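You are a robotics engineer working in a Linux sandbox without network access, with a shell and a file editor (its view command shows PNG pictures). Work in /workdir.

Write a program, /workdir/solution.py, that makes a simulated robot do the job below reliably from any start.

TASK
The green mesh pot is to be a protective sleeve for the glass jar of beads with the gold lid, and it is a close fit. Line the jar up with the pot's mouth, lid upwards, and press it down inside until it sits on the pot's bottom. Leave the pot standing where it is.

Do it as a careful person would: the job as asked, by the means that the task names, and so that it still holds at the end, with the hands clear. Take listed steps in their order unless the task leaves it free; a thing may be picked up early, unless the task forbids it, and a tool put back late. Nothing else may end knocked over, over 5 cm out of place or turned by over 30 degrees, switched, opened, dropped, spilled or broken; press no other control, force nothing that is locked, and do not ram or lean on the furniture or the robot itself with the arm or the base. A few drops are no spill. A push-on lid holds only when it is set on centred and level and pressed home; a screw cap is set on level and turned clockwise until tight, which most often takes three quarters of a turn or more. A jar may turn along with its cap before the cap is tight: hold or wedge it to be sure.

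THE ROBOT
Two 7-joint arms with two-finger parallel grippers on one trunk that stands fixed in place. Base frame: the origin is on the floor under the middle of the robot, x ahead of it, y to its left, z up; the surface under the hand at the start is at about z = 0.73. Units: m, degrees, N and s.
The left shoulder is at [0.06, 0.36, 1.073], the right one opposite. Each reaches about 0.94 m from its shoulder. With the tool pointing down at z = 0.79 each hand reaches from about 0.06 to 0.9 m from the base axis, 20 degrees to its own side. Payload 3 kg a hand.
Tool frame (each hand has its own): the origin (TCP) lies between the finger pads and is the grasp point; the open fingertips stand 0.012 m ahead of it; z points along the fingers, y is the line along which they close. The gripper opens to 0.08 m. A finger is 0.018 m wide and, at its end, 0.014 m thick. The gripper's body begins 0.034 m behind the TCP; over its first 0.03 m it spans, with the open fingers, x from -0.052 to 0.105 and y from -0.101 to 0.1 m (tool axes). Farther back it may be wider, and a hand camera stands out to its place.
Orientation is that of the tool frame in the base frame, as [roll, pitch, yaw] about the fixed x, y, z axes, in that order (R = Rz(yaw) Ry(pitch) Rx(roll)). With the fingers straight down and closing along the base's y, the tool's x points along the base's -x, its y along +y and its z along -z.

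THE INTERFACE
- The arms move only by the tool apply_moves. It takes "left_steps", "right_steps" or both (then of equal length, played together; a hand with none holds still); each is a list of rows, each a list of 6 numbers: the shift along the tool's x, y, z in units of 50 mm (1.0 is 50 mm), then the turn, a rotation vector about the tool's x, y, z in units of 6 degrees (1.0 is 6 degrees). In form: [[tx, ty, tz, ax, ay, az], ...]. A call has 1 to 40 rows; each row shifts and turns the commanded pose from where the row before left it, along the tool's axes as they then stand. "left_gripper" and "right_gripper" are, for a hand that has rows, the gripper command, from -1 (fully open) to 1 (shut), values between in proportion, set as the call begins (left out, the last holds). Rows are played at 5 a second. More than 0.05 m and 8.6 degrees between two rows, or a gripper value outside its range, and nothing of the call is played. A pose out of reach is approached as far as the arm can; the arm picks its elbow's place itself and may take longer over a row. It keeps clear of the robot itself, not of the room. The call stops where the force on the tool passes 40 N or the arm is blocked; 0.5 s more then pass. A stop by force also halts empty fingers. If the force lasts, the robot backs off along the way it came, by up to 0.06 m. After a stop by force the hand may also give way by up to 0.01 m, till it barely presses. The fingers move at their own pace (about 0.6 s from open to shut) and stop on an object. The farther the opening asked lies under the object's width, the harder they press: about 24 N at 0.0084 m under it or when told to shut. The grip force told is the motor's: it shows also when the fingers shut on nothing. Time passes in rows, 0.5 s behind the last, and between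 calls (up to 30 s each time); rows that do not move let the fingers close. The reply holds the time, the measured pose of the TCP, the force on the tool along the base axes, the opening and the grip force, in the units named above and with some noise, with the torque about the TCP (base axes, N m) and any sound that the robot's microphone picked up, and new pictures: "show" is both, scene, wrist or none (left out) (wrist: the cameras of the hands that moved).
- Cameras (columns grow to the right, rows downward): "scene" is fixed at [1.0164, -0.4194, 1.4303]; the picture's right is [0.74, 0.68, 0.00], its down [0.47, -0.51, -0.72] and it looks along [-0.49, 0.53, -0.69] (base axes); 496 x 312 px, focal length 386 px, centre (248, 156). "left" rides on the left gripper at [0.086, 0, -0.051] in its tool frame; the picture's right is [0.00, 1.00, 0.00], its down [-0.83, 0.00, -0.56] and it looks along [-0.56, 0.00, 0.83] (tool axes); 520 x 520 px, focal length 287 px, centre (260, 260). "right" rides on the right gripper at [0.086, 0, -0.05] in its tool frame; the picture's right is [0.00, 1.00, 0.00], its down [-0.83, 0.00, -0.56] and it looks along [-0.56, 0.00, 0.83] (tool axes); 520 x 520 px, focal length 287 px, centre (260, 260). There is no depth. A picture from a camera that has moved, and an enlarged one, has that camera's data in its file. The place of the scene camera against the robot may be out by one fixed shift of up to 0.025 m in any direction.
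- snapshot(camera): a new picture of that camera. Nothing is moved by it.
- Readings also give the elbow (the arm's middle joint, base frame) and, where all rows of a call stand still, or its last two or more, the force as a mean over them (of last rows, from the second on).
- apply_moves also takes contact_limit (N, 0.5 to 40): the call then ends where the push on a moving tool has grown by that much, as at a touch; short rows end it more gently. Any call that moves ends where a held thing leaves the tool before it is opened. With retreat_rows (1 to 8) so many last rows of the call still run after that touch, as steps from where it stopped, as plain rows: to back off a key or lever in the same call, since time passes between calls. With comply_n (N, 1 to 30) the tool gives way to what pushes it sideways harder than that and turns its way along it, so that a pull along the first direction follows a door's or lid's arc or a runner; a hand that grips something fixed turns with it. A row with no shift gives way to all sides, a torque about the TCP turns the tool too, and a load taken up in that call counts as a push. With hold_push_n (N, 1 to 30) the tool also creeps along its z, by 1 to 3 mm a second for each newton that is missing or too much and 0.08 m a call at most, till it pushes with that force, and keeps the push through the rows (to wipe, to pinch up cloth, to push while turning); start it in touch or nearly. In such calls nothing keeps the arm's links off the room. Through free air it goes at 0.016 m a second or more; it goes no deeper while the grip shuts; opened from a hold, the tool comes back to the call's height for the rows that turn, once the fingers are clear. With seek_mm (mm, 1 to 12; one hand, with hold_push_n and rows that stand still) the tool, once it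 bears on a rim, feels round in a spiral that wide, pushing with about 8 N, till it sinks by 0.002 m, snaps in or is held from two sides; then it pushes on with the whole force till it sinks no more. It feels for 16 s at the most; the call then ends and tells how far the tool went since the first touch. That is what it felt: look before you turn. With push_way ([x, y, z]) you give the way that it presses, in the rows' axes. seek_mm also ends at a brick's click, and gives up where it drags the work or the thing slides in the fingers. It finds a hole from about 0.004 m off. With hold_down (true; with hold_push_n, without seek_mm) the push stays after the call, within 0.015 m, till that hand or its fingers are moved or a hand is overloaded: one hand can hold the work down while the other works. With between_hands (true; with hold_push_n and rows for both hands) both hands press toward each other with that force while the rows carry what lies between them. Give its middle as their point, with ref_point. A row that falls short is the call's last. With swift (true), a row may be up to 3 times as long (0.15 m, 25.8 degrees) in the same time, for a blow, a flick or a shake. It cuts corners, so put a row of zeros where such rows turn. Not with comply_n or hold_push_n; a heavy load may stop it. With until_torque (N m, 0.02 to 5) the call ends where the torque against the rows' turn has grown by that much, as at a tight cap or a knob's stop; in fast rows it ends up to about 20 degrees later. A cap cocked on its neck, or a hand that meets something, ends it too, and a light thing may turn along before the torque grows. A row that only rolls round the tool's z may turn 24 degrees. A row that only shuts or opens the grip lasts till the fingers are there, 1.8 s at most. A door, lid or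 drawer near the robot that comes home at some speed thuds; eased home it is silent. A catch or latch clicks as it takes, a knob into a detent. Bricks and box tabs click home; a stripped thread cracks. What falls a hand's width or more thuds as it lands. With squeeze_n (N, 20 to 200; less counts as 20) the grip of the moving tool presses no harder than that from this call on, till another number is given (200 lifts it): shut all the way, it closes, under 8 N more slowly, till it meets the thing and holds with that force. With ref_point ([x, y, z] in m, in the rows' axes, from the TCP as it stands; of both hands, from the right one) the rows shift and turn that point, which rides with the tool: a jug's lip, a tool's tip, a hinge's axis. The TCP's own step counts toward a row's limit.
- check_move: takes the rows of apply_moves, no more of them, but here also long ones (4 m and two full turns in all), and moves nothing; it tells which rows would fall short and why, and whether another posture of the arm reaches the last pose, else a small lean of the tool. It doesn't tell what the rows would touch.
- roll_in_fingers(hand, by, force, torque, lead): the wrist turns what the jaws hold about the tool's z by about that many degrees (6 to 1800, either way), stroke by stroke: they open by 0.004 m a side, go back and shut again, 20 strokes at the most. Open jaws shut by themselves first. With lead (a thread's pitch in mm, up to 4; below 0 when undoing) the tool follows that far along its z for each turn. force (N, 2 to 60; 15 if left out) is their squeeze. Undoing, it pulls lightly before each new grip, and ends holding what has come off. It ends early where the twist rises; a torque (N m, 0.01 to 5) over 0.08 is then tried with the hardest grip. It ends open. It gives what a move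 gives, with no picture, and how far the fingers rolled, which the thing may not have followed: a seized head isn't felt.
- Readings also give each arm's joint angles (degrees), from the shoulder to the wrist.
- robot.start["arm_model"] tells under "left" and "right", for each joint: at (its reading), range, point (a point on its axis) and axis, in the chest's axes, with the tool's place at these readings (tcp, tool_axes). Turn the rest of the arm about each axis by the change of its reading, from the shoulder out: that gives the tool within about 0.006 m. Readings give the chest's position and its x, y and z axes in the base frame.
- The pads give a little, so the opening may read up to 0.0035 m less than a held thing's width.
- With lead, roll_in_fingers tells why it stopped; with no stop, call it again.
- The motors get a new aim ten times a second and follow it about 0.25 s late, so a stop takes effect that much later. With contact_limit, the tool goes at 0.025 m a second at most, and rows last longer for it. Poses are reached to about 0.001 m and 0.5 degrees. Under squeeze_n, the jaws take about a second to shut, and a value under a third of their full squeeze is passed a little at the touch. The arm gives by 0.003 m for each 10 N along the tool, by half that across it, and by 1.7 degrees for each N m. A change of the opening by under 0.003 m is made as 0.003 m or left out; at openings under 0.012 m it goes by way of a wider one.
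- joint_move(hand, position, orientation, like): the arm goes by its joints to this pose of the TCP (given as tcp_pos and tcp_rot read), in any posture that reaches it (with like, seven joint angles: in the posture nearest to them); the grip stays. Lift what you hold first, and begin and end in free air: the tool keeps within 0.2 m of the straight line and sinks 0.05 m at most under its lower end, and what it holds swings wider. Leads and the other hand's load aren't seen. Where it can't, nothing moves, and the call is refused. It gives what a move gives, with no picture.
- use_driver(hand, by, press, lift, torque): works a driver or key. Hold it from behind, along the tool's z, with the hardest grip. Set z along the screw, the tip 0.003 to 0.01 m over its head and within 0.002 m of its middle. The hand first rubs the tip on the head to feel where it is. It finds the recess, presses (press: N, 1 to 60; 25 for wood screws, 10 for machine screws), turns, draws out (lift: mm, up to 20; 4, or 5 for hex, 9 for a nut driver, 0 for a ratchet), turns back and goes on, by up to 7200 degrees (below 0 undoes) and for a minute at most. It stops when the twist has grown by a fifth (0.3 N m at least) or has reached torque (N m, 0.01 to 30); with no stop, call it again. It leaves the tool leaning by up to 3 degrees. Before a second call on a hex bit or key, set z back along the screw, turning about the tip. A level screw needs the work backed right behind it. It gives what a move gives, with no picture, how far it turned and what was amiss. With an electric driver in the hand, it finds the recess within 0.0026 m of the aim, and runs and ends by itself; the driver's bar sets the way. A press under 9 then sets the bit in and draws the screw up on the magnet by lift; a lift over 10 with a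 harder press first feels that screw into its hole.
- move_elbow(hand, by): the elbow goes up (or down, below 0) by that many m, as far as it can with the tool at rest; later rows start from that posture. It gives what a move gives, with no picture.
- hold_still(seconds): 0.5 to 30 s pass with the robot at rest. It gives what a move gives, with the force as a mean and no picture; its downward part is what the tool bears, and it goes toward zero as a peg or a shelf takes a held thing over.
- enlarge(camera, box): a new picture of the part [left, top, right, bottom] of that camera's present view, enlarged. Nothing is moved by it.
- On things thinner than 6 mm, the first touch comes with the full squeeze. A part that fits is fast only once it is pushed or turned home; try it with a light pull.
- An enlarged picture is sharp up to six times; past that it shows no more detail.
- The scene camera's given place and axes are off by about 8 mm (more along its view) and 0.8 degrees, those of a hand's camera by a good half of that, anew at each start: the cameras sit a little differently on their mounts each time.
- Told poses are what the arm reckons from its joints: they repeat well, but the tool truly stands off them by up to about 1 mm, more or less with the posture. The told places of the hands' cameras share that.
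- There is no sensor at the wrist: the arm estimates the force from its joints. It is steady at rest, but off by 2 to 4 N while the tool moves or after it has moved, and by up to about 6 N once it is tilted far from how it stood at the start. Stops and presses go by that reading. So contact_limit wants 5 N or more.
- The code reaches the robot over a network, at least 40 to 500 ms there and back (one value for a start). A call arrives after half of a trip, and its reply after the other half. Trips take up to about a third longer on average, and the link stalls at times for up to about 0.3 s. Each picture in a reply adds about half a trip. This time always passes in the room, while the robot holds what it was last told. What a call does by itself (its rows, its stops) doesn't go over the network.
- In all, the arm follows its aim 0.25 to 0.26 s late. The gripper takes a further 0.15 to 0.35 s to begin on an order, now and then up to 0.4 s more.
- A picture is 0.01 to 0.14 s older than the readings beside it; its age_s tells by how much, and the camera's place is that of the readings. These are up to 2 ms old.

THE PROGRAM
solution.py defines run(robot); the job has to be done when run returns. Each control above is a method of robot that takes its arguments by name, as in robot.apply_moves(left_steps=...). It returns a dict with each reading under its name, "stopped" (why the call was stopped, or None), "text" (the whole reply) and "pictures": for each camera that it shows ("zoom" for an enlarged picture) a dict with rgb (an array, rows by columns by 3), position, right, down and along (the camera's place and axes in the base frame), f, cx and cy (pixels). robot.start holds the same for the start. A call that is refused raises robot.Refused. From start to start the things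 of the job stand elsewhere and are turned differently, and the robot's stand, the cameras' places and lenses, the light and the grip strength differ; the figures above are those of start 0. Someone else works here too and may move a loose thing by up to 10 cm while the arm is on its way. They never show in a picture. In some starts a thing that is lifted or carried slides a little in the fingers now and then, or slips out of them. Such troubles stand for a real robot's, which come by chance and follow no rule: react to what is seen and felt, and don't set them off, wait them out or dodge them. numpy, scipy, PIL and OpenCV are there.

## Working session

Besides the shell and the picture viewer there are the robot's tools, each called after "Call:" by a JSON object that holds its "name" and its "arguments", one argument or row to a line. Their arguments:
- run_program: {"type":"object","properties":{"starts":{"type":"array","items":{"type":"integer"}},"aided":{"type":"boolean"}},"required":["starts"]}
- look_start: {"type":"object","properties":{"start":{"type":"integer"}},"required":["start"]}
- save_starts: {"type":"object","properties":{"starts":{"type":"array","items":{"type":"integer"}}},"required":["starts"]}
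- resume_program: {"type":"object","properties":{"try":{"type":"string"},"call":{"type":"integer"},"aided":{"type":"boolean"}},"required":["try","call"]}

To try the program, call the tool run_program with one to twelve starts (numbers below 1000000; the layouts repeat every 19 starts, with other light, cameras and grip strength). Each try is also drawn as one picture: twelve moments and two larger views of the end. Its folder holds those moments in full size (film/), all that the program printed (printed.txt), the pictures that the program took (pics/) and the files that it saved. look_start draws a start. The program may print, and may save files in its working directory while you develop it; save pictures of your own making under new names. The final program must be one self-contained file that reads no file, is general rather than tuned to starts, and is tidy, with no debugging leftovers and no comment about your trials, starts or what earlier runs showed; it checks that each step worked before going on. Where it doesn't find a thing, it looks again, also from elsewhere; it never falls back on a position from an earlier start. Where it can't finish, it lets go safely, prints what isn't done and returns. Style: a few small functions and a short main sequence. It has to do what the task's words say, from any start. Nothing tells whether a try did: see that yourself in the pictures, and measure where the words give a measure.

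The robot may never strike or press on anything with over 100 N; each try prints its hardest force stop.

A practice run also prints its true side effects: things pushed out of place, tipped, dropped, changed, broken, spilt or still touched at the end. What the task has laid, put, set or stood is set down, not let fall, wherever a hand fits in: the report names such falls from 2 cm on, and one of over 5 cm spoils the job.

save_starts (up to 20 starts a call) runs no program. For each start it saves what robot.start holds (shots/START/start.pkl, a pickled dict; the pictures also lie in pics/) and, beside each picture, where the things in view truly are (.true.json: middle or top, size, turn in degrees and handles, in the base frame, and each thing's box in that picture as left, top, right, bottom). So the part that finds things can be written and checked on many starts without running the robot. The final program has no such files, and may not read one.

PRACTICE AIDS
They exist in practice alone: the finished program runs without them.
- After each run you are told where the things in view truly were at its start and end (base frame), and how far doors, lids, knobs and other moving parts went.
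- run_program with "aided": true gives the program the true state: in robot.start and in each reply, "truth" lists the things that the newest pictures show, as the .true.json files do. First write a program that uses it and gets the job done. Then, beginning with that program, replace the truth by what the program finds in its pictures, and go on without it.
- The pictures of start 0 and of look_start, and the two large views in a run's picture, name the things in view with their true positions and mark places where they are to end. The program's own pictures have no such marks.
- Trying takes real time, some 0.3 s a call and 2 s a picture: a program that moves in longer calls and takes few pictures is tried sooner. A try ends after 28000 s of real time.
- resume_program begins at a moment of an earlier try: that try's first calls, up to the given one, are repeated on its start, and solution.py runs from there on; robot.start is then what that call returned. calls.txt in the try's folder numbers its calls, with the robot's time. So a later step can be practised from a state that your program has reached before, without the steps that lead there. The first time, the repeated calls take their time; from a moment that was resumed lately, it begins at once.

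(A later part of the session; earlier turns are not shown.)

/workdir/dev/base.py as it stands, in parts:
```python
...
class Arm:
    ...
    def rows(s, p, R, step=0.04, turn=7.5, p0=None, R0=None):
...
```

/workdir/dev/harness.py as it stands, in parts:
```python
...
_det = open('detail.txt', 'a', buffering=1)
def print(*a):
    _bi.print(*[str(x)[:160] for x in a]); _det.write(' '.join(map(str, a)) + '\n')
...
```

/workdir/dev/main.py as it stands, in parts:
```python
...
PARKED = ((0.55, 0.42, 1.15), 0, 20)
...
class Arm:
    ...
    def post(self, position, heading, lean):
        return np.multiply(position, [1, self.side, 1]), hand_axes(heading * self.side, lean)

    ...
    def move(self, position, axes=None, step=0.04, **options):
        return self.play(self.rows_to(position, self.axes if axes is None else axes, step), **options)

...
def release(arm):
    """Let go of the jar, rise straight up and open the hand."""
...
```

```bash
cd /workdir; cat dev/main.py
```

```text
"""Put the glass jar with the gold lid into the green mesh pot and press it down to the pot's bottom."""
from collections import namedtuple

import cv2
import numpy as np
from scipy.ndimage import distance_transform_edt, map_coordinates
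from scipy.optimize import least_squares
from scipy.spatial.transform import Rotation

TABLE_Z = 0.73
JAR_RADIUS, LID_RADIUS, JAR_HEIGHT = 0.032, 0.0267, 0.096
POT_RADIUS, POT_HEIGHT, POT_FLOOR = 0.0402, 0.098, 0.004
LID_Z, RIM_Z, LYING_Z = TABLE_Z + JAR_HEIGHT, TABLE_Z + POT_HEIGHT, TABLE_Z + JAR_RADIUS
CARRY_Z = RIM_Z + JAR_HEIGHT + 0.02
HOVER = 0.11

FINGERTIP, FINGER_WIDTH = 0.012, 0.018
HAND_LENGTH, WRIST_OFFSET = 0.207, 0.088
CAMERA, CAMERA_DOWN = (0.086, 0, -0.051), 34
EASY_LEAN, EASY_STRETCH = 20, 0.705
OPEN, AJAR, SHUT = -1, -0.7, 1
TOUCH, PRESSES = 10, (15, 30)
ATTEMPTS = 24

# Poses of the left hand as position, heading and lean; the right hand's are their mirror images.
LOOKOUTS = [((0.65, 0.20, 1.15), -25, 30), ((0.72, 0.16, 1.08), -20, 35), ((0.58, 0.24, 1.10), -35, 20)]
PARKED = ((0.55, 0.42, 1.15), 0, 20)

# Grips on a lying jar as its end (1 lid, -1 foot), lean along it and roll round it: to stand it up, and to move it.
RIGHTING_GRIPS = [(1, 40, 0), (1, 30, 0)]
MOVING_GRIPS = [(end, lean, roll) for lean, roll in ((0, 0), (20, 0), (45, 0), (20, 20), (20, -20), (0, 30), (0, -30))
                for end in (1, -1)]

UP = np.array([0.0, 0.0, 1.0])
CELL = 0.002
GRID = np.mgrid[0.3:1.1:CELL, -0.55:0.55:CELL, 0:1][..., 0].transpose(1, 2, 0)
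PATCH = CELL * np.mgrid[-37:38, -37:38, 0:1][..., 0].transpose(1, 2, 0)

# centre: where the outline's size puts the thing; place: where the line of sight meets the thing's known height.
Sighting = namedtuple("Sighting", "merit centre place view")
# place: the jar's middle; axis: the way from its foot to its lid.
LyingJar = namedtuple("LyingJar", "merit place axis")


class Setback(Exception):
    """A step did not work out; the job has to be taken up again from a fresh look."""


def at_height(place, z):
    return np.array([place[0], place[1], z])


def apart(a, b):
    """Distance over the table."""
    return np.linalg.norm((a - b)[..., :2], axis=-1)


def heading_of(direction):
    return np.degrees(np.arctan2(direction[1], direction[0]))


def peak_of(score):
    return GRID[np.unravel_index(score.argmax(), score.shape)]


def spokes(turn=0.0):
    angles = np.radians(np.arange(0, 360, 4)) + turn
    return np.stack([np.cos(angles), np.sin(angles), 0 * angles], 1)


# ---------------------------------------------------------------- seeing

class View:
    """A hand camera's picture, split into brightness and two hues relative to the wooden table."""

    def __init__(self, picture, tool_axes, mount_error):
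        self.picture, self.tool_axes = picture, tool_axes
        self.eye = picture["position"] + tool_axes @ mount_error
        self.rgb = cv2.GaussianBlur(picture["rgb"].astype(np.float32), (0, 0), 0.7)
        r, g, b = np.log(self.rgb + 8).transpose(2, 0, 1)
        self.light, self.red, self.yellow = g, r - g, g - b
        self.rough = np.abs(g - cv2.GaussianBlur(g, (0, 0), 4))
        wood = (self.red > 0.14) & (self.yellow > 0.25)
        if wood.any():
            self.red -= np.median(self.red[wood])
            self.yellow -= np.median(self.yellow[wood])
        gold = np.exp(-((self.red + 0.17) / 0.085) ** 4 - ((self.yellow - 0.06) / 0.2) ** 4)
        glare = (self.rgb[..., :2].min(2) > 0.93 * self.rgb.max()) & (self.red < -0.14)
        self.gold = np.maximum(gold, 0.7 * glare)
        self.green = np.clip((-0.3 - self.red) / 0.2, 0, 1) * np.clip((self.yellow + 0.45) / 0.1, 0, 1)

    def project(self, points):
        picture, rays = self.picture, points - self.eye
        scale = picture["f"] / np.maximum(rays @ picture["along"], 1e-3)
        return np.stack([picture["cx"] - 0.5 + scale * (rays @ picture["right"]),
                         picture["cy"] - 0.5 + scale * (rays @ picture["down"])], -1)

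    def slide(self, point, z):
        """Where the line of sight through the point passes height z."""
        return self.eye + (point - self.eye) * (z - self.eye[2]) / (point[2] - self.eye[2])

    def from_above(self, image, z):
        """The image laid out over GRID at height z."""
        pixels = self.project(GRID + z * UP).astype(np.float32)
        return cv2.remap(image.astype(np.float32), pixels[..., 0], pixels[..., 1], cv2.INTER_LINEAR)

    def ring_mean(self, image, z, inner, outer):
        """Mean of the image over a level ring at height z, for every place of GRID as its centre."""
        ring = (apart(PATCH, 0) >= inner) & (apart(PATCH, 0) <= outer)
        return cv2.filter2D(self.from_above(image, z), -1, ring / ring.sum())


def edge_near(view, edge_strength, outline, centre, width):
    """The strongest edge across each point of the outline: its pixel, its normal, and whether there is one."""
    pixels = view.project(outline(centre))
    outward = view.project(outline(centre, grow=width)) - pixels
    tangent = view.project(outline(centre, turn=0.01)) - pixels
    normal = tangent[:, ::-1] * [1, -1] / np.linalg.norm(tangent, axis=1, keepdims=True)
    normal *= np.sign(np.sum(normal * outward, 1))[:, None]
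    reach = max(2.0, np.linalg.norm(outward, axis=1).max())
    offsets = np.linspace(-1, 1, 41)
    probes = pixels[:, None] + normal[:, None] * reach * offsets[:, None]

    def drop(image):
        inside, outside = (map_coordinates(image, (probes + step * normal[:, None]).T[::-1], order=1, cval=np.nan).T
                           for step in (-0.8, 0.8))
        return np.nan_to_num(inside - outside)

    strength = edge_strength(drop)
    best = (strength * np.exp(-0.7 * offsets ** 2)).argmax(1)
    rows = np.arange(len(pixels))
    found = (strength[rows, best] > 1) & (np.abs(offsets[best]) < 1)
    return probes[rows, best], normal, found, reach


def fit_outline(view, edge_strength, outline, centre):
    """Move the outline onto the picture's edges. Gives its centre and the share of it that is seen."""
    for width in (0.006, 0.003, 0.0015):
        edge, normal, found, reach = edge_near(view, edge_strength, outline, centre, width)
        if found.sum() < 12:
            return centre, 0.0

        def misses(trial):
            return np.sum((view.project(outline(trial)) - edge) * normal, 1)[found]

        centre = least_squares(misses, centre, loss="cauchy", f_scale=max(0.5, reach / 6), x_scale=0.001).x
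    return centre, np.sum(np.abs(misses(centre)) < 0.45 * reach) / len(found)


def lid_outline(centre, grow=0.0, turn=0.0):
    return centre + (LID_RADIUS + grow) * spokes(turn)


def fit_lid(view, guess):
    """The centre of the lid's top, from the steps in brightness and hue at its edge."""
    def edge_strength(drop):
        return np.linalg.norm([drop(view.light) / 0.15, drop(view.red) / 0.025, drop(view.yellow) / 0.1], axis=0)

    return fit_outline(view, edge_strength, lid_outline, guess)


def fit_lid_in_hand(view, guess):
    """The same from where the gold ends, since the fingers and the lid's ribs have strong edges of their own."""
    gold = cv2.GaussianBlur(view.gold, (0, 0), 1)
    return fit_outline(view, lambda drop: drop(gold) / 0.12, lid_outline, guess)


def fit_pot(view, guess):
    """The centre of the pot's mouth, from its silhouette: the foot toward the camera, elsewhere the rim."""
    foot = spokes() @ (view.eye - guess) > POT_RADIUS
    near_green = cv2.dilate(view.green, np.ones((5, 5))) > 0.5
    contrast = np.where(near_green, view.rgb[..., 1] - view.rgb[..., 0], np.nan)

    def outline(centre, grow=0.0, turn=0.0):
        return centre + (POT_RADIUS + grow) * spokes(turn) - np.outer(foot, POT_HEIGHT * UP)

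    return fit_outline(view, lambda drop: drop(contrast) / 6, outline, guess)


def sightings(view, score, z, fit):
    """Those of the best-scoring places of GRID where the outline fits at about height z."""
    for _ in range(3):
        if score.max() < 0.3:
            return
        peak = peak_of(score)
        centre, seen = fit(view, at_height(peak, z))
        if seen > 0.35 and abs(centre[2] - z) < 0.03:
            yield Sighting(score.max() * seen, centre, view.slide(centre, z), view)
        score = np.where(apart(GRID, peak) < 0.03, 0, score)


def lids(view, z=LID_Z, fit=fit_lid):
    """The lid's top is a smooth golden disc."""
    score = view.ring_mean(view.gold, z, 0, 0.025) - view.ring_mean(view.gold, z, 0.029, 0.037)
    return sightings(view, score - 2 * view.ring_mean(view.rough, z, 0, 0.016), z, fit)


def pots(view):
    score = sum(view.ring_mean(view.green, z, inner, 0.04) - view.ring_mean(view.green, z, 0.043, 0.048)
                for z, inner in ((RIM_Z, 0.0355), (TABLE_Z, 0.03)))
    return sightings(view, score, RIM_Z, fit_pot)


def lying_jar_zones(axis):
    """Averaging masks over PATCH for a jar on its side: inside and outside its outline, its lid, beads and foot."""
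    along, across = PATCH @ axis, np.abs(PATCH @ np.cross(UP, axis))
    gap = np.maximum(np.abs(along) - 0.051, across - np.interp(along, [0.018, 0.03], [JAR_RADIUS, LID_RADIUS]))
    zones = ((gap < 0) & (gap > -0.015), (gap > 0) & (gap < 0.01), (gap < -0.003) & (along > 0.037),
             (gap < 0) & (along < -0.005), (gap < -0.003) & (along < -0.037))
    return (zone / zone.sum() for zone in zones)


def lying_jars(view):
    """A jar on its side is less red than the wood, olive at lid and beads, and yellowest at the lid."""
    less_red = np.clip((-0.04 - view.red) / 0.06, 0, 1)
    olive = less_red * np.clip((view.red + 0.4) / 0.08, 0, 1) * np.clip((view.yellow + 0.35) / 0.1, 0, 1)
    hues = [view.from_above(hue, LYING_Z) for hue in (less_red, olive, np.clip(view.yellow / 0.2, -1, 1))]
    for axis in spokes()[::2]:
        inside, outside, lid, beads, foot = lying_jar_zones(axis)
        weights = 0.4 * (inside - outside), 0.2 * lid + 0.3 * beads - 0.5 * outside, 0.1 * (lid - foot)
        score = sum(cv2.filter2D(hue, -1, weight) for hue, weight in zip(hues, weights))
        if score.max() > 0.5:
            yield LyingJar(score.max(), at_height(peak_of(score), LYING_Z), axis)


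def best(candidates, complaint, near=None):
    candidates = [one for one in candidates if near is None or apart(one.place, near) < 0.04]
    if not candidates:
        raise Setback(complaint)
    return max(candidates, key=lambda one: one.merit)


def lid_shows_in(view, pot):
    gold = view.ring_mean(view.gold, LID_Z + POT_FLOOR, 0, 0.022)
    return gold[apart(GRID, pot) < 0.008].max(initial=0) > 0.8


def bare_wood(view):
    wood = (np.abs(view.red) < 0.13) & (np.abs(view.yellow) < 0.3) & (view.rough < 0.08)
    return view.ring_mean(wood, TABLE_Z, 0, 0.005) > 0.7


def calibrate(seen_lids):
    """From sightings of the resting lid with the hand turned: the camera's mount error, and the lid's place."""
    terms, values = [np.c_[np.zeros((3, 2)), np.eye(3)] / 0.005], [np.zeros(3)]
    for _, centre, _, view in seen_lids:
        ray = (centre - view.eye) / np.linalg.norm(centre - view.eye)
        along = np.outer(ray, ray)
        weight = (np.eye(3) - along) / 0.0004 + along / 0.003
        terms.append(weight @ np.c_[np.eye(3)[:, :2], -view.tool_axes])
        values.append(weight @ (centre - LID_Z * UP))
    terms, values = np.vstack(terms), np.concatenate(values)
    solution = np.linalg.lstsq(terms, values, rcond=None)[0]
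    if np.abs(terms @ solution - values)[3:].max() > 4 or np.linalg.norm(solution[2:]) > 0.025:
        raise Setback("the sightings of the lid disagree")
    return solution[2:], at_height(solution, LID_Z)


# ---------------------------------------------------------------- moving

def hand_axes(heading, lean):
    """Tool axes with the fingers down and leaning toward the heading, the camera on that side (degrees)."""
    return Rotation.from_euler("xyz", [180, -lean, heading], degrees=True).as_matrix()


class Arm:
    def __init__(self, robot, hand):
        self.robot, self.hand, self.readings = robot, hand, robot.start
        self.side = 1 if hand == "left" else -1
        self.shoulder = np.array(robot.start["chest position"]) + [0.06, 0.36 * self.side, 0]
        self.mount_error = np.zeros(3)
        self.taken_from = None

    @property
    def position(self):
        return np.array(self.readings[self.hand + "_tcp_pos"])

    @property
    def axes(self):
        return Rotation.from_euler("xyz", self.readings[self.hand + "_tcp_rot"], degrees=True).as_matrix()

    def holds_jar(self):
        return 2 * LID_RADIUS - 0.005 < self.readings[self.hand + "_grip_width"] < 2 * JAR_RADIUS + 0.002

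    def stretch(self, places, lean):
        """The wrist's distance from the shoulder, with the TCP at these places and this lean."""
        cos, sin = np.cos(np.radians(lean)), np.sin(np.radians(lean))
        return np.hypot(apart(places, self.shoulder) - WRIST_OFFSET * cos - HAND_LENGTH * sin,
                        places[..., 2] - self.shoulder[2] + HAND_LENGTH * cos - WRIST_OFFSET * sin)

    def effort(self, *places):
        """The least lean with which the hand works at all these places, and the stretch it then has."""
        points = np.array([at_height(place, z) for place in places for z in (LID_Z, CARRY_Z)])
        lean = next((lean for lean in range(0, 45, 5) if self.stretch(points, lean).max() < EASY_STRETCH), 45)
        return lean, self.stretch(points, lean).max()

    def facing(self, place, lean, turn=0):
        return hand_axes(heading_of(place - self.shoulder) + turn * self.side, lean)

    def post(self, position, heading, lean):
        return np.multiply(position, [1, self.side, 1]), hand_axes(heading * self.side, lean)

    def attitude(self, axes):
        """Tool axes as a tilt about x and y and a heading, counted so that the wrist stays in its range."""
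        tilt = Rotation.align_vectors([axes[:, 2]], [-UP])[0]
        x, y, _ = tilt.inv().apply(axes[:, 0])
        return np.r_[tilt.as_rotvec()[:2], self.side * (np.pi / 2 + np.arctan2(-x, self.side * y))]

    def rows_to(self, position, axes, step, turn=6.5):
        start, end = np.r_[self.position, self.attitude(self.axes)], np.r_[position, self.attitude(axes)]
        count = max(np.linalg.norm((end - start)[:3]) / step, np.degrees(np.linalg.norm((end - start)[3:])) / turn)
        poses = np.linspace(start, end, int(count) + 2)
        turns = (Rotation.from_rotvec(poses[:, 3:] * [1, 1, 0]) * Rotation.from_rotvec(poses[:, 3:] * UP)
                 * Rotation.from_matrix(hand_axes(0, 0)))
        back = turns[:-1].inv()
        return np.c_[back.apply(np.diff(poses[:, :3], axis=0)) / 0.05, (back * turns[1:]).as_rotvec(degrees=True) / 6]

    def reaches(self, position, axes):
        rows = self.rows_to(position, axes, 0.04, turn=15)
        return f"{self.hand} hand would fall short" not in self.robot.check_move(**{self.hand + "_steps": rows.tolist()})

    def play(self, rows, **options):
        """Gives why the rows were stopped, or None."""
        for first in range(0, len(rows), 40):
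            options[self.hand + "_steps"] = rows[first:first + 40].tolist()
            try:
                self.readings = self.robot.apply_moves(**options)
            except self.robot.Refused as refusal:
                return f"refused: {refusal}"
            if self.readings["stopped"]:
                return self.readings["stopped"]
        return None

    def move(self, position, axes=None, step=0.04, **options):
        return self.play(self.rows_to(position, self.axes if axes is None else axes, step), **options)

    def go(self, position, axes=None, step=0.04, **options):
        """A move that has to arrive."""
        stopped = self.move(position, axes, step, **options)
        if stopped or np.linalg.norm(self.position - position) > 0.008:
            raise Setback(stopped or f"the {self.hand} hand does not reach that far")

    def grip(self, command):
        self.play(np.zeros((1, 6)), **{self.hand + "_gripper": command})

    def look(self):
        self.play(np.zeros((1, 6)))
        return View(self.robot.snapshot(camera=self.hand)["pictures"][self.hand], self.axes, self.mount_error)

    def look_from(self, position, axes):
        self.go(position, axes)
        return self.look()


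def easiest(arms, *places):
    """The arm that works most easily at all these places, and the lean it needs."""
    arm = min(arms, key=lambda arm: arm.effort(*places))
    return arm, arm.effort(*places)[0]


def take_arm(arms, *places):
    """As easiest, and the other arm gets out of the way."""
    chosen, lean = easiest(arms, *places)
    for arm in arms:
        if arm is not chosen:
            arm.go(*arm.post(*PARKED))
    return chosen, lean


# ---------------------------------------------------------------- the steps

def survey(arms, views):
    """Gives the places of the pot and of the standing jar's lid; the latter is None if the jar is in the pot."""
    pot = best((one for view in views for one in pots(view)), "the pot is not to be seen")
    outside = [one for view in views for one in lids(view) if one.merit > 0.4 and apart(one.place, pot.place) > 0.05]
    if outside:
        return pot.place, max(outside, key=lambda one: one.merit).place
    if lid_shows_in(pot.view, pot.place):
        return pot.place, None
    right_jar(arms, views, pot.place)
    raise Setback("the jar had fallen over")


def free_place(arms, views, jar, pot):
    """The place for the jar with the most bare table around it that all these arms reach with ease."""
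    bare = np.any([bare_wood(view) for view in views], axis=0) | (apart(GRID, jar) < 0.06)
    easy = np.all([arm.stretch(GRID + LYING_Z * UP, 0) < EASY_STRETCH - 0.03 for arm in arms], axis=0)
    room = np.minimum(CELL * distance_transform_edt(bare), apart(GRID, pot) - 0.09) * easy
    if room.max() < 0.05:
        raise Setback("there is no free place for the jar")
    return peak_of(room)


def grip_axes(arm, lid, pot, lean):
    """The hand's axes at the jar, turned if need be so that the open fingers pass the pot."""
    for turn in (0, 45, 90):
        axes = arm.facing(lid, lean, turn)
        fingers = lid + np.outer([-0.047, 0.047], axes[:, 1])
        if apart(fingers, pot).min() > POT_RADIUS + 0.02:
            break
    return axes


def sight_lid(arm, lid, axes):
    """Look at the lid from close by with the hand turned two ways, which also sets the camera right."""
    quarter_turn = Rotation.from_euler("z", -90 * arm.side, degrees=True).as_matrix()
    arm.mount_error, seen_lids = np.zeros(3), []
    for view_axes, distance in ((axes @ quarter_turn, HOVER), (axes, HOVER), (axes, 0.05)):
        view = arm.look_from(lid - distance * axes[:, 2], view_axes)
        seen_lids.append(best(lids(view), "the jar is not where it was seen", near=lid))
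        lid = seen_lids[-1].place
    arm.mount_error, lid = calibrate(seen_lids)
    return lid


def lid_in_hand(arm, view):
    """Where the lid lies between the fingers, in tool axes."""
    seen = lids(view, arm.position[2], fit_lid_in_hand)
    lid = best(seen, "the lid is not between the fingers", near=arm.position)
    return (lid.centre - arm.position) @ arm.axes


def carry(arm, place, axes):
    arm.go(at_height(place, CARRY_Z), axes, step=0.02)
    if not arm.holds_jar():
        raise Setback("the jar slipped out")


def lift(arm, place, axes):
    arm.grip(SHUT)
    if not arm.holds_jar():
        raise Setback("the fingers did not close on the jar")
    arm.taken_from = place, axes
    carry(arm, place, axes)


def take_jar(arm, lid, pot, lean):
    """Grip the jar by its lid and lift it. Gives where the lid then lies between the fingers."""
    axes = grip_axes(arm, lid, pot, lean)
    lid = sight_lid(arm, lid, axes)
    arm.go(lid + 0.001 * UP, axes, step=0.01, contact_limit=TOUCH)
    seat = lid_in_hand(arm, arm.look())
    if np.linalg.norm(seat) > 0.008:
        raise Setback("the jar is not in the middle of the hand")
    lift(arm, lid, axes)
    return seat * [1, 0, 1]


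def release(arm):
    """Let go of the jar, rise straight up and open the hand."""
    if arm.holds_jar():
        arm.grip(AJAR)
    arm.taken_from = None
    arm.move(at_height(arm.position, max(arm.position[2], CARRY_Z)), step=0.02)
    arm.grip(OPEN)


def set_down(arm, place, axes):
    carry(arm, place, axes)
    arm.move(place - 0.015 * UP, axes, step=0.004, contact_limit=TOUCH)
    release(arm)


def fetch_nearer(arms, views, lid, pot):
    """Bring a far jar within easy reach of both hands. Gives where its lid then is."""
    place = at_height(free_place(arms, views, lid, pot), LID_Z)
    arm, lean = take_arm(arms, lid)
    take_jar(arm, lid, pot, lean)
    set_down(arm, place, arm.facing(place, lean))
    return place


def lying_grip(middle, end, lean, roll=0):
    """The hand's pose on a lying jar: upright over its middle, or leaning in from the end that lies that way."""
    axes = Rotation.from_rotvec(roll * end, degrees=True).as_matrix() @ hand_axes(heading_of(-end), lean)
    return middle + (0.04 * end if lean else 0) - 0.003 * axes[:, 2], axes


def has_room(arm, pose, pot):
    """Whether the hand keeps clear of the pot in this pose, and the arm reaches it."""
    place, axes = pose
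    body = np.array([place + axes @ (0, y, -z) for y in np.linspace(-0.1, 0.1, 5) for z in (0.034, 0.08, 0.125)])
    return apart(body, pot).min() > POT_RADIUS + 0.035 and arm.reaches(place, axes)


def righting_plans(arm, jar, free, pot):
    """Poses to take the jar and to leave it at the free place: standing, or lying better for standing it up."""
    for end, lean, roll in RIGHTING_GRIPS + MOVING_GRIPS:
        take = lying_grip(jar.place, end * jar.axis, lean, roll)
        if not has_room(arm, take, pot):
            continue
        for turn in (180, 225, 135, 0):
            axis = arm.facing(free, 0, turn)[:, 0]
            if (end, lean, roll) in RIGHTING_GRIPS:
                poses = [(at_height(free, LID_Z), hand_axes(heading_of(axis), -40))]
            elif lean:
                poses = [lying_grip(free, end * axis, lean)]
            else:
                poses = [lying_grip(free, end * axis, 0), lying_grip(free, axis, 30)]
            if all(has_room(arm, pose, pot) for pose in poses):
                yield take, poses[0]
                break


def reach_in(arm, place, axes):
    """Come down to a grip, the last part along the fingers. Tells whether the hand got there; if not, it rises."""
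    before = place - 0.05 * axes[:, 2]
    arm.move(at_height(before, CARRY_Z), axes)
    if not arm.move(before, axes, step=0.01, contact_limit=TOUCH) and np.linalg.norm(arm.position - before) < 0.005:
        arm.move(place, axes, step=0.005, contact_limit=TOUCH)
    if np.linalg.norm(arm.position - place) < 0.01:
        return True
    release(arm)
    return False


def right_jar(arms, views, pot):
    """Stand a jar up that lies on its side; where it lies badly for that, lay it down in a better place."""
    jar = best((one for view in views for one in lying_jars(view)), "the jar is not to be seen")
    arm, _ = take_arm(arms, jar.place)
    free = at_height(free_place([arm], views, jar.place, pot), LYING_Z)
    axes = arm.facing(jar.place, CAMERA_DOWN)
    view = arm.look_from(jar.place + 0.2 * UP - axes @ CAMERA, axes)
    jar = best(lying_jars(view), "the jar is not where it was seen", near=jar.place)
    arm.go(at_height(arm.position, CARRY_Z))
    for take, leave in righting_plans(arm, jar, free, pot):
        if reach_in(arm, *take):
            lift(arm, *take)
            return set_down(arm, *leave)
    raise Setback("the hand has no room to take the lying jar")


def line_up(arm, pot, lean, seat):
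    """Bring the held jar over the pot's mouth, by what the camera shows of the pot beyond the jar."""
    axes = arm.facing(pot, lean)
    stand_off = 0.08 * np.cross(UP, axes[:, 1]) if lean > EASY_LEAN else 0
    for _ in range(3):
        carry(arm, pot - stand_off, axes)
        view, expected = arm.look(), pot
        pot = best(pots(view), "the pot is not where it was seen").place
        if apart(pot, expected) < 0.005:
            slide = axes @ (lid_in_hand(arm, view) - seat)
            carry(arm, pot - slide, axes)
            return pot
    raise Setback("the pot does not stay in one place")


def lower_into_pot(arm):
    """Go down till the jar stands or the fingertips meet the rim, then let go."""
    arm.move(at_height(arm.position, RIM_Z), step=0.003, contact_limit=TOUCH)
    if not arm.holds_jar():
        raise Setback("the jar slipped out")
    if arm.position[2] > RIM_Z + FINGERTIP + 0.008:
        raise Setback("the jar did not go into the pot")
    arm.move(arm.position + 0.001 * UP)
    release(arm)


def see_jar_in_pot(arm, pot, axes):
    view = arm.look_from(pot - HOVER * axes[:, 2], axes)
    pot = best(pots(view), "the pot is not where it was seen", near=pot).place
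    if not lid_shows_in(view, pot):
        raise Setback("the jar is not seen in the pot")
    return pot


def press_home(arm, pot):
    """Press on the lid with shut fingers, and feel that it lies as low as the pot's bottom lets it."""
    axes = arm.facing(pot, arm.effort(pot)[0])
    pot = see_jar_in_pot(arm, pot, axes)
    seated = LID_Z + POT_FLOOR - FINGERTIP * axes[2, 2] + FINGER_WIDTH / 2 * axes[2, 0]
    arm.grip(SHUT)
    for force in PRESSES:
        arm.move(at_height(pot, seated + 0.02), axes, step=0.01, contact_limit=TOUCH)
        touched = arm.move(at_height(pot, seated - 0.02), axes, step=0.002, contact_limit=force)
        if touched and abs(arm.position[2] - seated) < 0.004:
            release(arm)
            see_jar_in_pot(arm, pot, axes)
            return
    raise Setback("the jar does not sit on the pot's bottom")


def withdraw(arm):
    """Put a jar that is still held back where it came from, and take the open hand away."""
    if arm.taken_from and arm.holds_jar():
        try:
            carry(arm, arm.position, arm.axes)
            set_down(arm, *arm.taken_from)
        except Setback as setback:
            print(f"While putting the jar back: {setback}.")
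    release(arm)
    arm.move(*arm.post(*PARKED))


def do_job(arms, lookout):
    views = [arm.look_from(*arm.post(*lookout)) for arm in arms]
    pot, lid = survey(arms, views)
    if lid is not None:
        if easiest(arms, lid, pot)[1] > max(easiest(arms, pot)[1], EASY_LEAN):
            lid = fetch_nearer(arms, views, lid, pot)
        arm, lean = take_arm(arms, lid, pot)
        seat = take_jar(arm, lid, pot, lean)
        pot = line_up(arm, pot, lean, seat)
        lower_into_pot(arm)
    else:
        arm, _ = take_arm(arms, pot)
    press_home(arm, pot)
    arm.go(*arm.post(*PARKED))


def run(robot):
    arms = [Arm(robot, "left"), Arm(robot, "right")]
    for attempt in range(ATTEMPTS):
        try:
            do_job(arms, LOOKOUTS[attempt % len(LOOKOUTS)])
            print("Done: the jar sits on the pot's bottom, lid upwards.")
            return
        except Setback as setback:
            print(f"Setback: {setback}.")
            for arm in arms:
                withdraw(arm)
    print("Not done: the jar is not seated in the pot.")
```

```bash
cd /workdir; cat dev/harness.py dev/topple.py dev/e9.py; cat dl.sh; ls
```

```text
import pickle as _pk, builtins as _bi
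_run = run
_det = open('detail.txt', 'a', buffering=1)
def print(*a):
    _bi.print(*[str(x)[:160] for x in a]); _det.write(' '.join(map(str, a)) + '\n')
class _Proxy:
    def __init__(s, robot):
        s.r, s.start, s.Refused, s.log, s.last, s.S = robot, robot.start, robot.Refused, [], robot.start, {}
        s.note(robot.start)
    def note(s, r):
        for t in r.get('truth') or []:
            if t['name'] in ('bead jar', 'hook pot'):
                _det.write('      truth %s %s tilt %s\n' % (t['name'], t['centre'], t['tilt']))
    def who(s):
        import inspect
        return '/'.join(f.function for f in inspect.stack()[2:7] if f.function not in ('play', 'move', 'run', '_run', 'do_job'))
    def apply_moves(s, **k):
        r = s.last = s.r.apply_moves(**k); h = 'left' if 'left_steps' in k else 'right'
        _det.write('%6.1f %s %s n%d %s %s F%s w%s %s\n' % (r['time_s'], h[0], s.who(), len(k[h + '_steps']), r[h + '_tcp_pos'], r[h + '_tcp_rot'], r[h + '_wrist_force'], r[h + '_grip_width'], (r['stopped'] or '')[:90] + ' J%s' % np.round(r[h + '_joint angles']).astype(int).tolist() + (r['text'][:200] if 'short' in r['text'] else '')))
        return r
    def check_move(s, **k):
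        r = s.r.check_move(**k); _det.write('   CHECK %s\n' % r['text'][:200]); return r
    def snapshot(s, camera):
        r = s.r.snapshot(camera=camera); s.note(r)
        s.log.append(dict(tag=s.who(), cam=camera, pic=r['pictures'][camera], p=np.array(s.last[camera + '_tcp_pos']), R=Rotation.from_euler('xyz', s.last[camera + '_tcp_rot'], degrees=True).as_matrix(), truth=r.get('truth')))
        return r
def run(robot):
    p = _Proxy(robot)
    try: _run(p)
    finally: _pk.dump(p.log, open('log.pkl', 'wb'))

_go = Arm.go
def _go2(self, position, axes=None, step=0.04, **o):
    try: _go(self, position, axes, step, **o)
    finally: _det.write('   GOERR %.1f\n' % (1000 * np.linalg.norm(self.position - position)))
Arm.go = _go2
_cal = calibrate
def calibrate(x):
    r = _cal(x); _det.write('   CAL %s %s\n' % (np.round(r[0] * 1000, 1), np.round(r[1], 4))); return r
_lih = lid_in_hand
def lid_in_hand(a, v):
    r = _lih(a, v); _det.write('   INHAND %s\n' % np.round(r * 1000, 1)); return r


def _thing(r, n):
    return next((t for t in r.get('truth') or [] if t['name'] == n), None)
def _topple(arms, robot):
    j = np.array(_thing(robot.start, 'bead jar')['centre'])
    d = np.radians(DIRS[round(j[0], 3)]); d = np.array([np.cos(d), np.sin(d), 0])
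    for a in arms: a.go(*a.post(*LOOKOUTS[0]))
    arm, lean = take_arm(arms, j - 0.06 * d, j + 0.03 * d); ax = arm.facing(j, lean)
    arm.go(at_height(j - 0.06 * d, 0.9), ax); arm.grip(SHUT)
    arm.go(at_height(j - 0.06 * d, 0.825), ax); arm.move(at_height(j + 0.035 * d, 0.825), ax, step=0.012)
    withdraw(arm); arm.robot.r.hold_still(seconds=3)
DIRS={0.778:0,0.548:-60,0.749:100,0.901:90,0.692:-90,0.557:30,0.69:-30,0.718:150,0.897:-90,0.587:120,0.565:-100,0.773:20,0.722:80,0.822:30,0.805:-15,0.789:-90,0.703:45,0.836:-45,0.712:160}
_run0 = _run
def _run(robot):
    arms = [Arm(robot, "left"), Arm(robot, "right")]
    _topple(arms, robot)
    robot.start = {**robot.start, **robot.last}
    _det.write('=== toppled\n')
    _run0(robot)
_pr = righting_plans
def righting_plans(arm, jar, free, pot):
    _det.write('   LYING %.2f %s %s\n' % (jar.merit, jar.place, np.round(jar.axis, 2)))
    for r in _pr(arm, jar, free, pot):
        _det.write('   PLAN %s\n' % [(np.round(p, 3).tolist(), np.round(a[:, 2], 2).tolist()) for p, a in r]); yield r
_fp = free_place
def free_place(*a):
    r = _fp(*a); _det.write('   FREE %s\n' % np.round(r, 3)); return r
ATTEMPTS = 6
sed -n '/=== toppled/,$p' runs/$1/detail.txt | grep -E "truth bead|LYING|PLAN|FREE|Setback|stopped|grip/lift|CAL|sight_lid" | uniq | cut -c1-175 | head -${2:-30}
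data.py
dev
dl.sh
ev1.py
ev10.py
ev11.py
ev12.py
ev13.py
ev14.py
ev15.py
ev16.py
ev2.py
ev3.py
ev4.py
ev5.py
ev6.py
ev7.py
ev8.py
ev9.py
logs.py
pics
runs
sheet.py
shots
solution.py
start0
tab.py
truth.py
```

```bash
cd /workdir; ls runs | tail -12; for r in runs/023*; do echo $r; done; d=$(ls -d runs/023*66*); sed -n '/=== toppled/,$p' $d/detail.txt | grep -v -E "truth|GOERR|CHECK" | cut -c1-260 | head -70
```

```text
022_start66
022_start67
022_start68
022_start69
022_start71
023_start66
023_start67
023_start68
023_start72
023_start73
023_start74
023_start75
runs/023_start66
runs/023_start67
runs/023_start68
runs/023_start72
runs/023_start73
runs/023_start74
runs/023_start75
=== toppled
  37.6 l go/_go2/look_from n7 [0.6492, 0.2003, 1.15] [179.8, -29.9, -24.8] F[-1.4, -0.5, -0.6] w0.08  J[15, -5, 0, 123, 10, 33, -197]
  39.3 l look/look_from n1 [0.6493, 0.2013, 1.1499] [179.8, -29.9, -24.8] F[-0.8, -0.5, -0.5] w0.08  J[15, -5, 0, 123, 10, 33, -197]
  41.8 r go/_go2/look_from n7 [0.65, -0.1992, 1.1499] [179.9, -29.7, 25.2] F[0.0, -1.7, -1.1] w0.08  J[34, -5, -19, 123, 6, 33, -195]
  42.8 r look/look_from n1 [0.6498, -0.1997, 1.1495] [179.9, -29.8, 25.1] F[0.5, -0.9, -1.1] w0.08  J[34, -5, -19, 123, 6, 33, -195]
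  61.0 l go/_go2/take_arm n7 [0.5502, 0.4205, 1.1497] [179.9, -20.0, -0.2] F[-0.2, -2.2, -0.4] w0.08  J[-1, -22, -6, 136, 0, 46, -188]
   FREE [0.604 0.148 0.   ]
  63.8 r go/_go2/look_from n9 [0.5016, -0.0285, 0.8727] [179.8, -34.1, 36.9] F[1.6, 1.2, -1.3] w0.08  J[29, 20, 11, 145, 15, -19, -194]
  64.7 r look/look_from/right_jar/survey n1 [0.5021, -0.0289, 0.8728] [179.9, -34.0, 36.9] F[1.6, 1.0, -1.2] w0.08  J[29, 20, 11, 145, 14, -19, -194]
  73.1 r go/_go2/right_jar n2 [0.5022, -0.0292, 0.9434] [-180.0, -34.0, 36.8] F[-0.2, 0.2, -1.5] w0.08  J[36, 8, 4, 146, 17, -8, -194]
   LYING 0.79 [0.542 0.006 0.762] [-0.5   0.87  0.  ]
   PLAN [([0.521, 0.042, 0.764], [0.32, -0.56, -0.77]), ([0.604, 0.148, 0.826], [0.47, 0.44, -0.77])]
  78.0 r reach_in/right_jar/survey n18 [0.5046, 0.0696, 0.9441] [-179.6, -39.9, -60.3] F[0.4, -0.3, 1.7] w0.08  J[109, 60, -71, 99, 18, 68, -83]
  84.5 r reach_in/right_jar/survey n15 [0.5044, 0.0707, 0.8035] [179.6, -40.0, -59.6] F[-1.0, -0.7, -0.3] w0.08  J[102, 69, -60, 97, 23, 59, -78]
  87.4 r reach_in/right_jar/survey n11 [0.5205, 0.0418, 0.7638] [-179.8, -40.0, -60.0] F[-0.6, 0.5, 1.4] w0.08  J[100, 72, -57, 99, 25, 53, -79]
  89.4 r grip/lift/right_jar/survey n1 [0.521, 0.0423, 0.7638] [-179.8, -40.0, -60.0] F[-0.9, 0.3, 1.4] w0.0532  J[100, 72, -57, 99, 25, 53, -79]
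  92.1 r go/_go2/carry n10 [0.5211, 0.0414, 0.944] [-179.8, -39.8, -60.0] F[-1.7, -0.1, -1.4] w0.0532  J[108, 58, -72, 103, 17, 64, -85]
  96.0 r go/_go2/carry n16 [0.6041, 0.1481, 0.9433] [-179.9, 40.1, -137.2] F[0.6, -0.3, -2.5] w0.0532  J[90, 49, -52, 100, 87, 22, -56]
 103.6 r set_down/right_jar/survey n34 [0.6052, 0.1476, 0.8223] [180.0, 40.1, -136.8] F[2.0, 0.2, -0.4] w0.0532 stopped in row 34 (right hand): the force on the tool changed by as much as was asked; the J[82, 60, -41, 92, 105, 18, -72]
 104.9 r grip/release/set_down/right_jar n1 [0.6052, 0.1476, 0.8223] [180.0, 40.1, -136.7] F[2.1, 0.3, -0.7] w0.068  J[82, 60, -42, 92, 105, 18, -72]
 107.1 r release/set_down/right_jar n7 [0.6046, 0.1479, 0.9436] [180.0, 40.1, -136.8] F[0.6, -0.1, -1.4] w0.068  J[89, 47, -50, 100, 85, 21, -57]
 108.2 r grip/release/set_down/right_jar n1 [0.6048, 0.148, 0.9436] [179.9, 39.6, -136.8] F[1.1, -1.0, -1.2] w0.08  J[89, 47, -50, 100, 84, 22, -56]
Setback: the jar had fallen over.
 109.1 l release/withdraw n1 [0.5503, 0.4199, 1.1501] [180.0, -20.0, -0.3] F[-0.1, -1.1, 0.5] w0.08  J[-1, -22, -6, 136, 0, 46, -187]
 110.1 l grip/release/withdraw n1 [0.5503, 0.4199, 1.1501] [180.0, -20.0, -0.3] F[-0.2, -1.2, 0.4] w0.08  J[-1, -22, -6, 136, 0, 46, -187]
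 111.0 l withdraw n1 [0.5503, 0.4199, 1.1501] [180.0, -20.0, -0.3] F[0.0, -1.1, 0.5] w0.08  J[-1, -22, -6, 136, 0, 46, -187]
 112.0 r release/withdraw n1 [0.6049, 0.1482, 0.9438] [179.9, 39.6, -136.8] F[0.8, -0.9, -1.3] w0.08  J[89, 47, -50, 100, 84, 22, -56]
 112.9 r grip/release/withdraw n1 [0.6049, 0.1488, 0.9443] [179.9, 39.6, -136.8] F[1.8, -1.4, -2.0] w0.08  J[89, 47, -50, 100, 84, 22, -56]
 118.0 r withdraw n22 [0.549, -0.4198, 1.1504] [-179.9, -20.4, 0.2] F[0.2, -0.9, 0.4] w0.08  J[133, 28, -145, 136, 26, 50, -206]
 120.4 l go/_go2/look_from n8 [0.7212, 0.1608, 1.0806] [-179.8, -34.9, -19.8] F[-1.2, -0.6, -0.7] w0.08  J[13, 12, 4, 116, 3, 18, -186]
 121.3 l look/look_from n1 [0.7211, 0.1612, 1.0801] [-179.9, -35.0, -19.8] F[-1.0, -1.0, -0.6] w0.08  J[13, 12, 4, 116, 3, 18, -186]
 124.2 r go/_go2/look_from n8 [0.7206, -0.1609, 1.0792] [179.9, -34.5, 19.8] F[1.1, -0.6, -1.0] w0.08  J[146, -19, -128, 114, -30, 22, -163]
 125.1 r look/look_from n1 [0.7205, -0.1614, 1.0792] [180.0, -34.6, 19.8] F[0.7, -0.6, -0.8] w0.08  J[146, -19, -128, 114, -30, 21, -163]
 128.9 l go/_go2/take_arm n8 [0.5497, 0.4198, 1.1502] [179.7, -20.1, 0.2] F[0.1, -2.1, -0.9] w0.08  J[0, -23, -7, 136, 0, 46, -187]
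 131.7 r go/_go2/look_from n12 [0.6235, 0.0673, 0.9651] [-173.8, -4.8, -33.2] F[-0.6, -0.5, -0.9] w0.08  J[164, -78, -89, 89, -84, 86, -74]time_s: 131.7
left_tcp_pos: [0.5497, 0.4201, 1.1502]
left_tcp_rot: [179.8, -20.0, 0.1]
left_wrist_force: [-0.9, -0.8, -0.6]
left_torque: [-0.14, -0.29, -0.08]
left_grip_width: 0.08
left_gripper_force:
Setback: the right hand does not reach that far.
 132.7 l release/withdraw n1 [0.5497, 0.4201, 1.1502] [179.8, -20.0, 0.1] F[-0.8, -0.8, -0.4] w0.08  J[0, -22, -7, 136, 0, 46, -187]
 133.6 l grip/release/withdraw n1 [0.5497, 0.4201, 1.1502] [179.8, -20.0, 0.1] F[-0.9, -0.5, -0.6] w0.08  J[0, -22, -7, 136, 0, 46, -187]
 134.5 l withdraw n1 [0.5506, 0.4192, 1.1503] [-179.8, -19.8, 0.0] F[-0.9, -1.0, -0.6] w0.08  J[0, -22, -7, 136, -1, 46, -186]
 135.4 r release/withdraw n1 [0.6235, 0.067, 0.9654] [-173.8, -4.9, -33.1] F[-0.5, -0.4, -0.7] w0.08  J[164, -78, -89, 89, -84, 86, -74]
 136.3 r grip/release/withdraw n1 [0.6235, 0.067, 0.9654] [-173.8, -4.9, -33.1] F[-0.5, -0.5, -0.7] w0.08  J[164, -78, -89, 89, -84, 86, -74]
 139.9 r withdraw n14 [0.5488, -0.4191, 1.1513] [-179.8, -19.7, -0.2] F[-1.1, 1.5, -0.7] w0.08  J[89, -84, -56, 129, -76, 96, -138]
 142.7 l go/_go2/look_from n6 [0.5791, 0.2412, 1.1003] [180.0, -20.0, -34.8] F[-1.3, -0.7, 0.9] w0.08  J[23, -12, -12, 134, 8, 40, -209]
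 144.3 l look/look_from n1 [0.5797, 0.2404, 1.0999] [-180.0, -20.0, -35.2] F[-1.6, -0.7, 1.2] w0.08  J[23, -12, -12, 134, 8, 40, -209]
 146.7 r go/_go2/look_from n6 [0.5804, -0.2402, 1.0992] [179.7, -19.9, 35.2] F[1.2, -0.8, -1.0] w0.08  J[108, -81, -67, 127, -77, 85, -156]
 147.6 r look/look_from n1 [0.5804, -0.2401, 1.0992] [179.7, -19.9, 35.0] F[0.7, 0.3, -0.5] w0.08  J[108, -81, -67, 127, -77, 84, -156]
 150.9 l go/_go2/take_arm n6 [0.5492, 0.4197, 1.1492] [179.7, -20.0, 0.3] F[-1.2, 0.8, 0.1] w0.08  J[8, -23, -14, 137, -4, 46, -184]
 155.9 r go/_go2/look_from n14 [0.5931, 0.1337, 0.9364] [179.8, -0.2, -47.4] F[-0.8, 0.0, 0.3] w0.08  J[76, 50, -47, 78, 38, 68, -108]
 156.9 r look/look_from/sight_lid/take_jar n1 [0.5931, 0.1334, 0.9362] [-180.0, -0.1, -47.2] F[-0.9, -0.8, 0.0] w0.08  J[76, 50, -47, 79, 38, 67, -108]
 161.2 r go/_go2/look_from n14 [0.597, 0.1346, 0.9364] [-179.9, 0.0, 42.8] F[0.1, 1.0, -0.8] w0.08  J[66, 45, -33, 78, 26, 64, -193]
 162.1 r look/look_from/sight_lid/take_jar n1 [0.5972, 0.1346, 0.9363] [-179.9, 0.0, 42.9] F[0.1, 1.2, -0.8] w0.08  J[66, 45, -33, 78, 26, 64, -193]
 163.8 r go/_go2/look_from n2 [0.5996, 0.1373, 0.8762] [-179.9, 0.0, 42.8] F[-0.3, -0.4, 0.5] w0.08  J[65, 51, -32, 78, 28, 59, -194]
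 164.8 r look/look_from/sight_lid/take_jar n1 [0.5993, 0.1373, 0.8761] [-179.9, 0.0, 42.9] F[-0.2, -0.2, 0.2] w0.08  J[65, 51, -32, 78, 28, 59, -194]
   CAL [-1.5 -2.4 -0.5] [0.5969 0.1374 0.826 ]
 168.1 r go/_go2/take_jar n5 [0.5973, 0.137, 0.8268] [-179.9, 0.0, 42.9] F[-1.1, 0.2, -1.3] w0.08  J[64, 54, -29, 78, 29, 54, -194]
 169.0 r look/take_jar n1 [0.5973, 0.1371, 0.8269] [-179.9, 0.0, 42.9] F[-1.1, 0.2, -1.2] w0.08  J[64, 54, -29, 78, 29, 54, -194]
   INHAND [ 0.2 -0.6  0.7]
 171.5 r grip/lift/take_jar n1 [0.5971, 0.1373, 0.827] [-180.0, 0.0, 42.5] F[-1.0, 0.6, -1.5] w0.0528  J[64, 54, -29, 78, 29, 54, -194]
 173.3 r go/_go2/carry n6 [0.5973, 0.1366, 0.9306] [-179.9, -0.4, 42.5] F[-1.2, 0.1, 0.1] w0.0 stopped in row 6 (right hand): the held thing left the tool; the commanded pose is now the J[67, 46, -33, 78, 26, 63, -193]
Setback: stopped in row 6 (right hand): the held thing left the tool; the commanded pose is now the measured one.
 174.2 l release/withdraw n1 [0.549, 0.4199, 1.1496] [179.9, -20.1, 0.1] F[-0.9, 1.5, -0.9] w0.08  J[8, -23, -14, 137, -5, 46, -184]
 175.2 l grip/release/withdraw n1 [0.549, 0.42, 1.1495] [179.9, -20.1, 0.1] F[-0.8, 1.5, -0.9] w0.08  J[8, -23, -14, 137, -5, 46, -184]
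 176.1 l withdraw n1 [0.55, 0.4198, 1.1492] [179.9, -20.1, 0.1] F[-0.9, 1.6, -1.2] w0.08  J[8, -23, -14, 136, -5, 46, -184]
 177.0 r release/withdraw n1 [0.597, 0.1366, 0.9441] [-180.0, -0.4, 42.5] F[-1.0, 1.0, 1.1] w0.0  J[67, 45, -33, 78, 26, 64, -193]
```

```bash
cd /workdir; cp dev/main.py dev/main_v3.py; python - <<'E'
s=open('dev/main.py').read()
s=s.replace('''PARKED = ((0.55, 0.42, 1.15), 0, 20)
''','''PARKED = ((0.55, 0.42, 1.15), 0, 20)
PARKED_JOINTS = [0, -23, -7, 136, 0, 46, -187]
''')
s=s.replace('''    def grip(self, command):
''','''    def park(self):
        """Take the hand out of the way, and unwind the arm if it has wound itself into another posture."""
        position, axes = self.post(*PARKED)
        self.move(position, axes)
        if np.abs(np.subtract(self.readings[self.hand + "_joint angles"], PARKED_JOINTS)).max() > 45:
            orientation = Rotation.from_matrix(axes).as_euler("xyz", degrees=True)
            try:
                self.readings = self.robot.joint_move(hand=self.hand, position=position.tolist(),
                                                      orientation=orientation.tolist(), like=PARKED_JOINTS)
            except self.robot.Refused as refusal:
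                print(f"The {self.hand} arm keeps its posture: {refusal}")

    def grip(self, command):
''')
s=s.replace('''    release(arm)
    arm.move(*arm.post(*PARKED))
''','''    release(arm)
    arm.park()
''')
s=s.replace('''        return f"{self.hand} hand would fall short" not in self.robot.check_move(**{self.hand + "_steps": rows.tolist()})
''','''        reply = self.robot.check_move(**{self.hand + "_steps": rows.tolist()})
        return f"{self.hand} hand would fall short" not in reply["text"]
''')
open('dev/main.py','w').write(s)
h=open('dev/harness.py').read()
h=h.replace('''    def check_move(s''','''    def joint_move(s, **k):
        r = s.last = s.r.joint_move(**k); h = k['hand']
        _det.write('%6.1f JOINTMOVE %s %s %s %s J%s\\n' % (r['time_s'], h, r[h + '_tcp_pos'], r[h + '_tcp_rot'], r['stopped'], np.round(r[h + '_joint angles']).astype(int).tolist()))
        return r
    def check_move(s''')
open('dev/harness.py','w').write(h)
E
grep -n "check_move" -A2 dev/main.py; grep -n "def reaches" -A4 dev/main_v3.py; grep CHECK runs/023_start66/detail.txt | head; awk 'length>120' dev/main.py
```

```text
321:        reply = self.robot.check_move(**{self.hand + "_steps": rows.tolist()})
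322-        return f"{self.hand} hand would fall short" not in reply["text"]
323-
318:    def reaches(self, position, axes):
319-        rows = self.rows_to(position, axes, 0.04, turn=15)
320-        return f"{self.hand} hand would fall short" not in self.robot.check_move(**{self.hand + "_steps": rows.tolist()})
321-
322-    def play(self, rows, **options):
   CHECK every row is in reach
   CHECK every row is in reach
```

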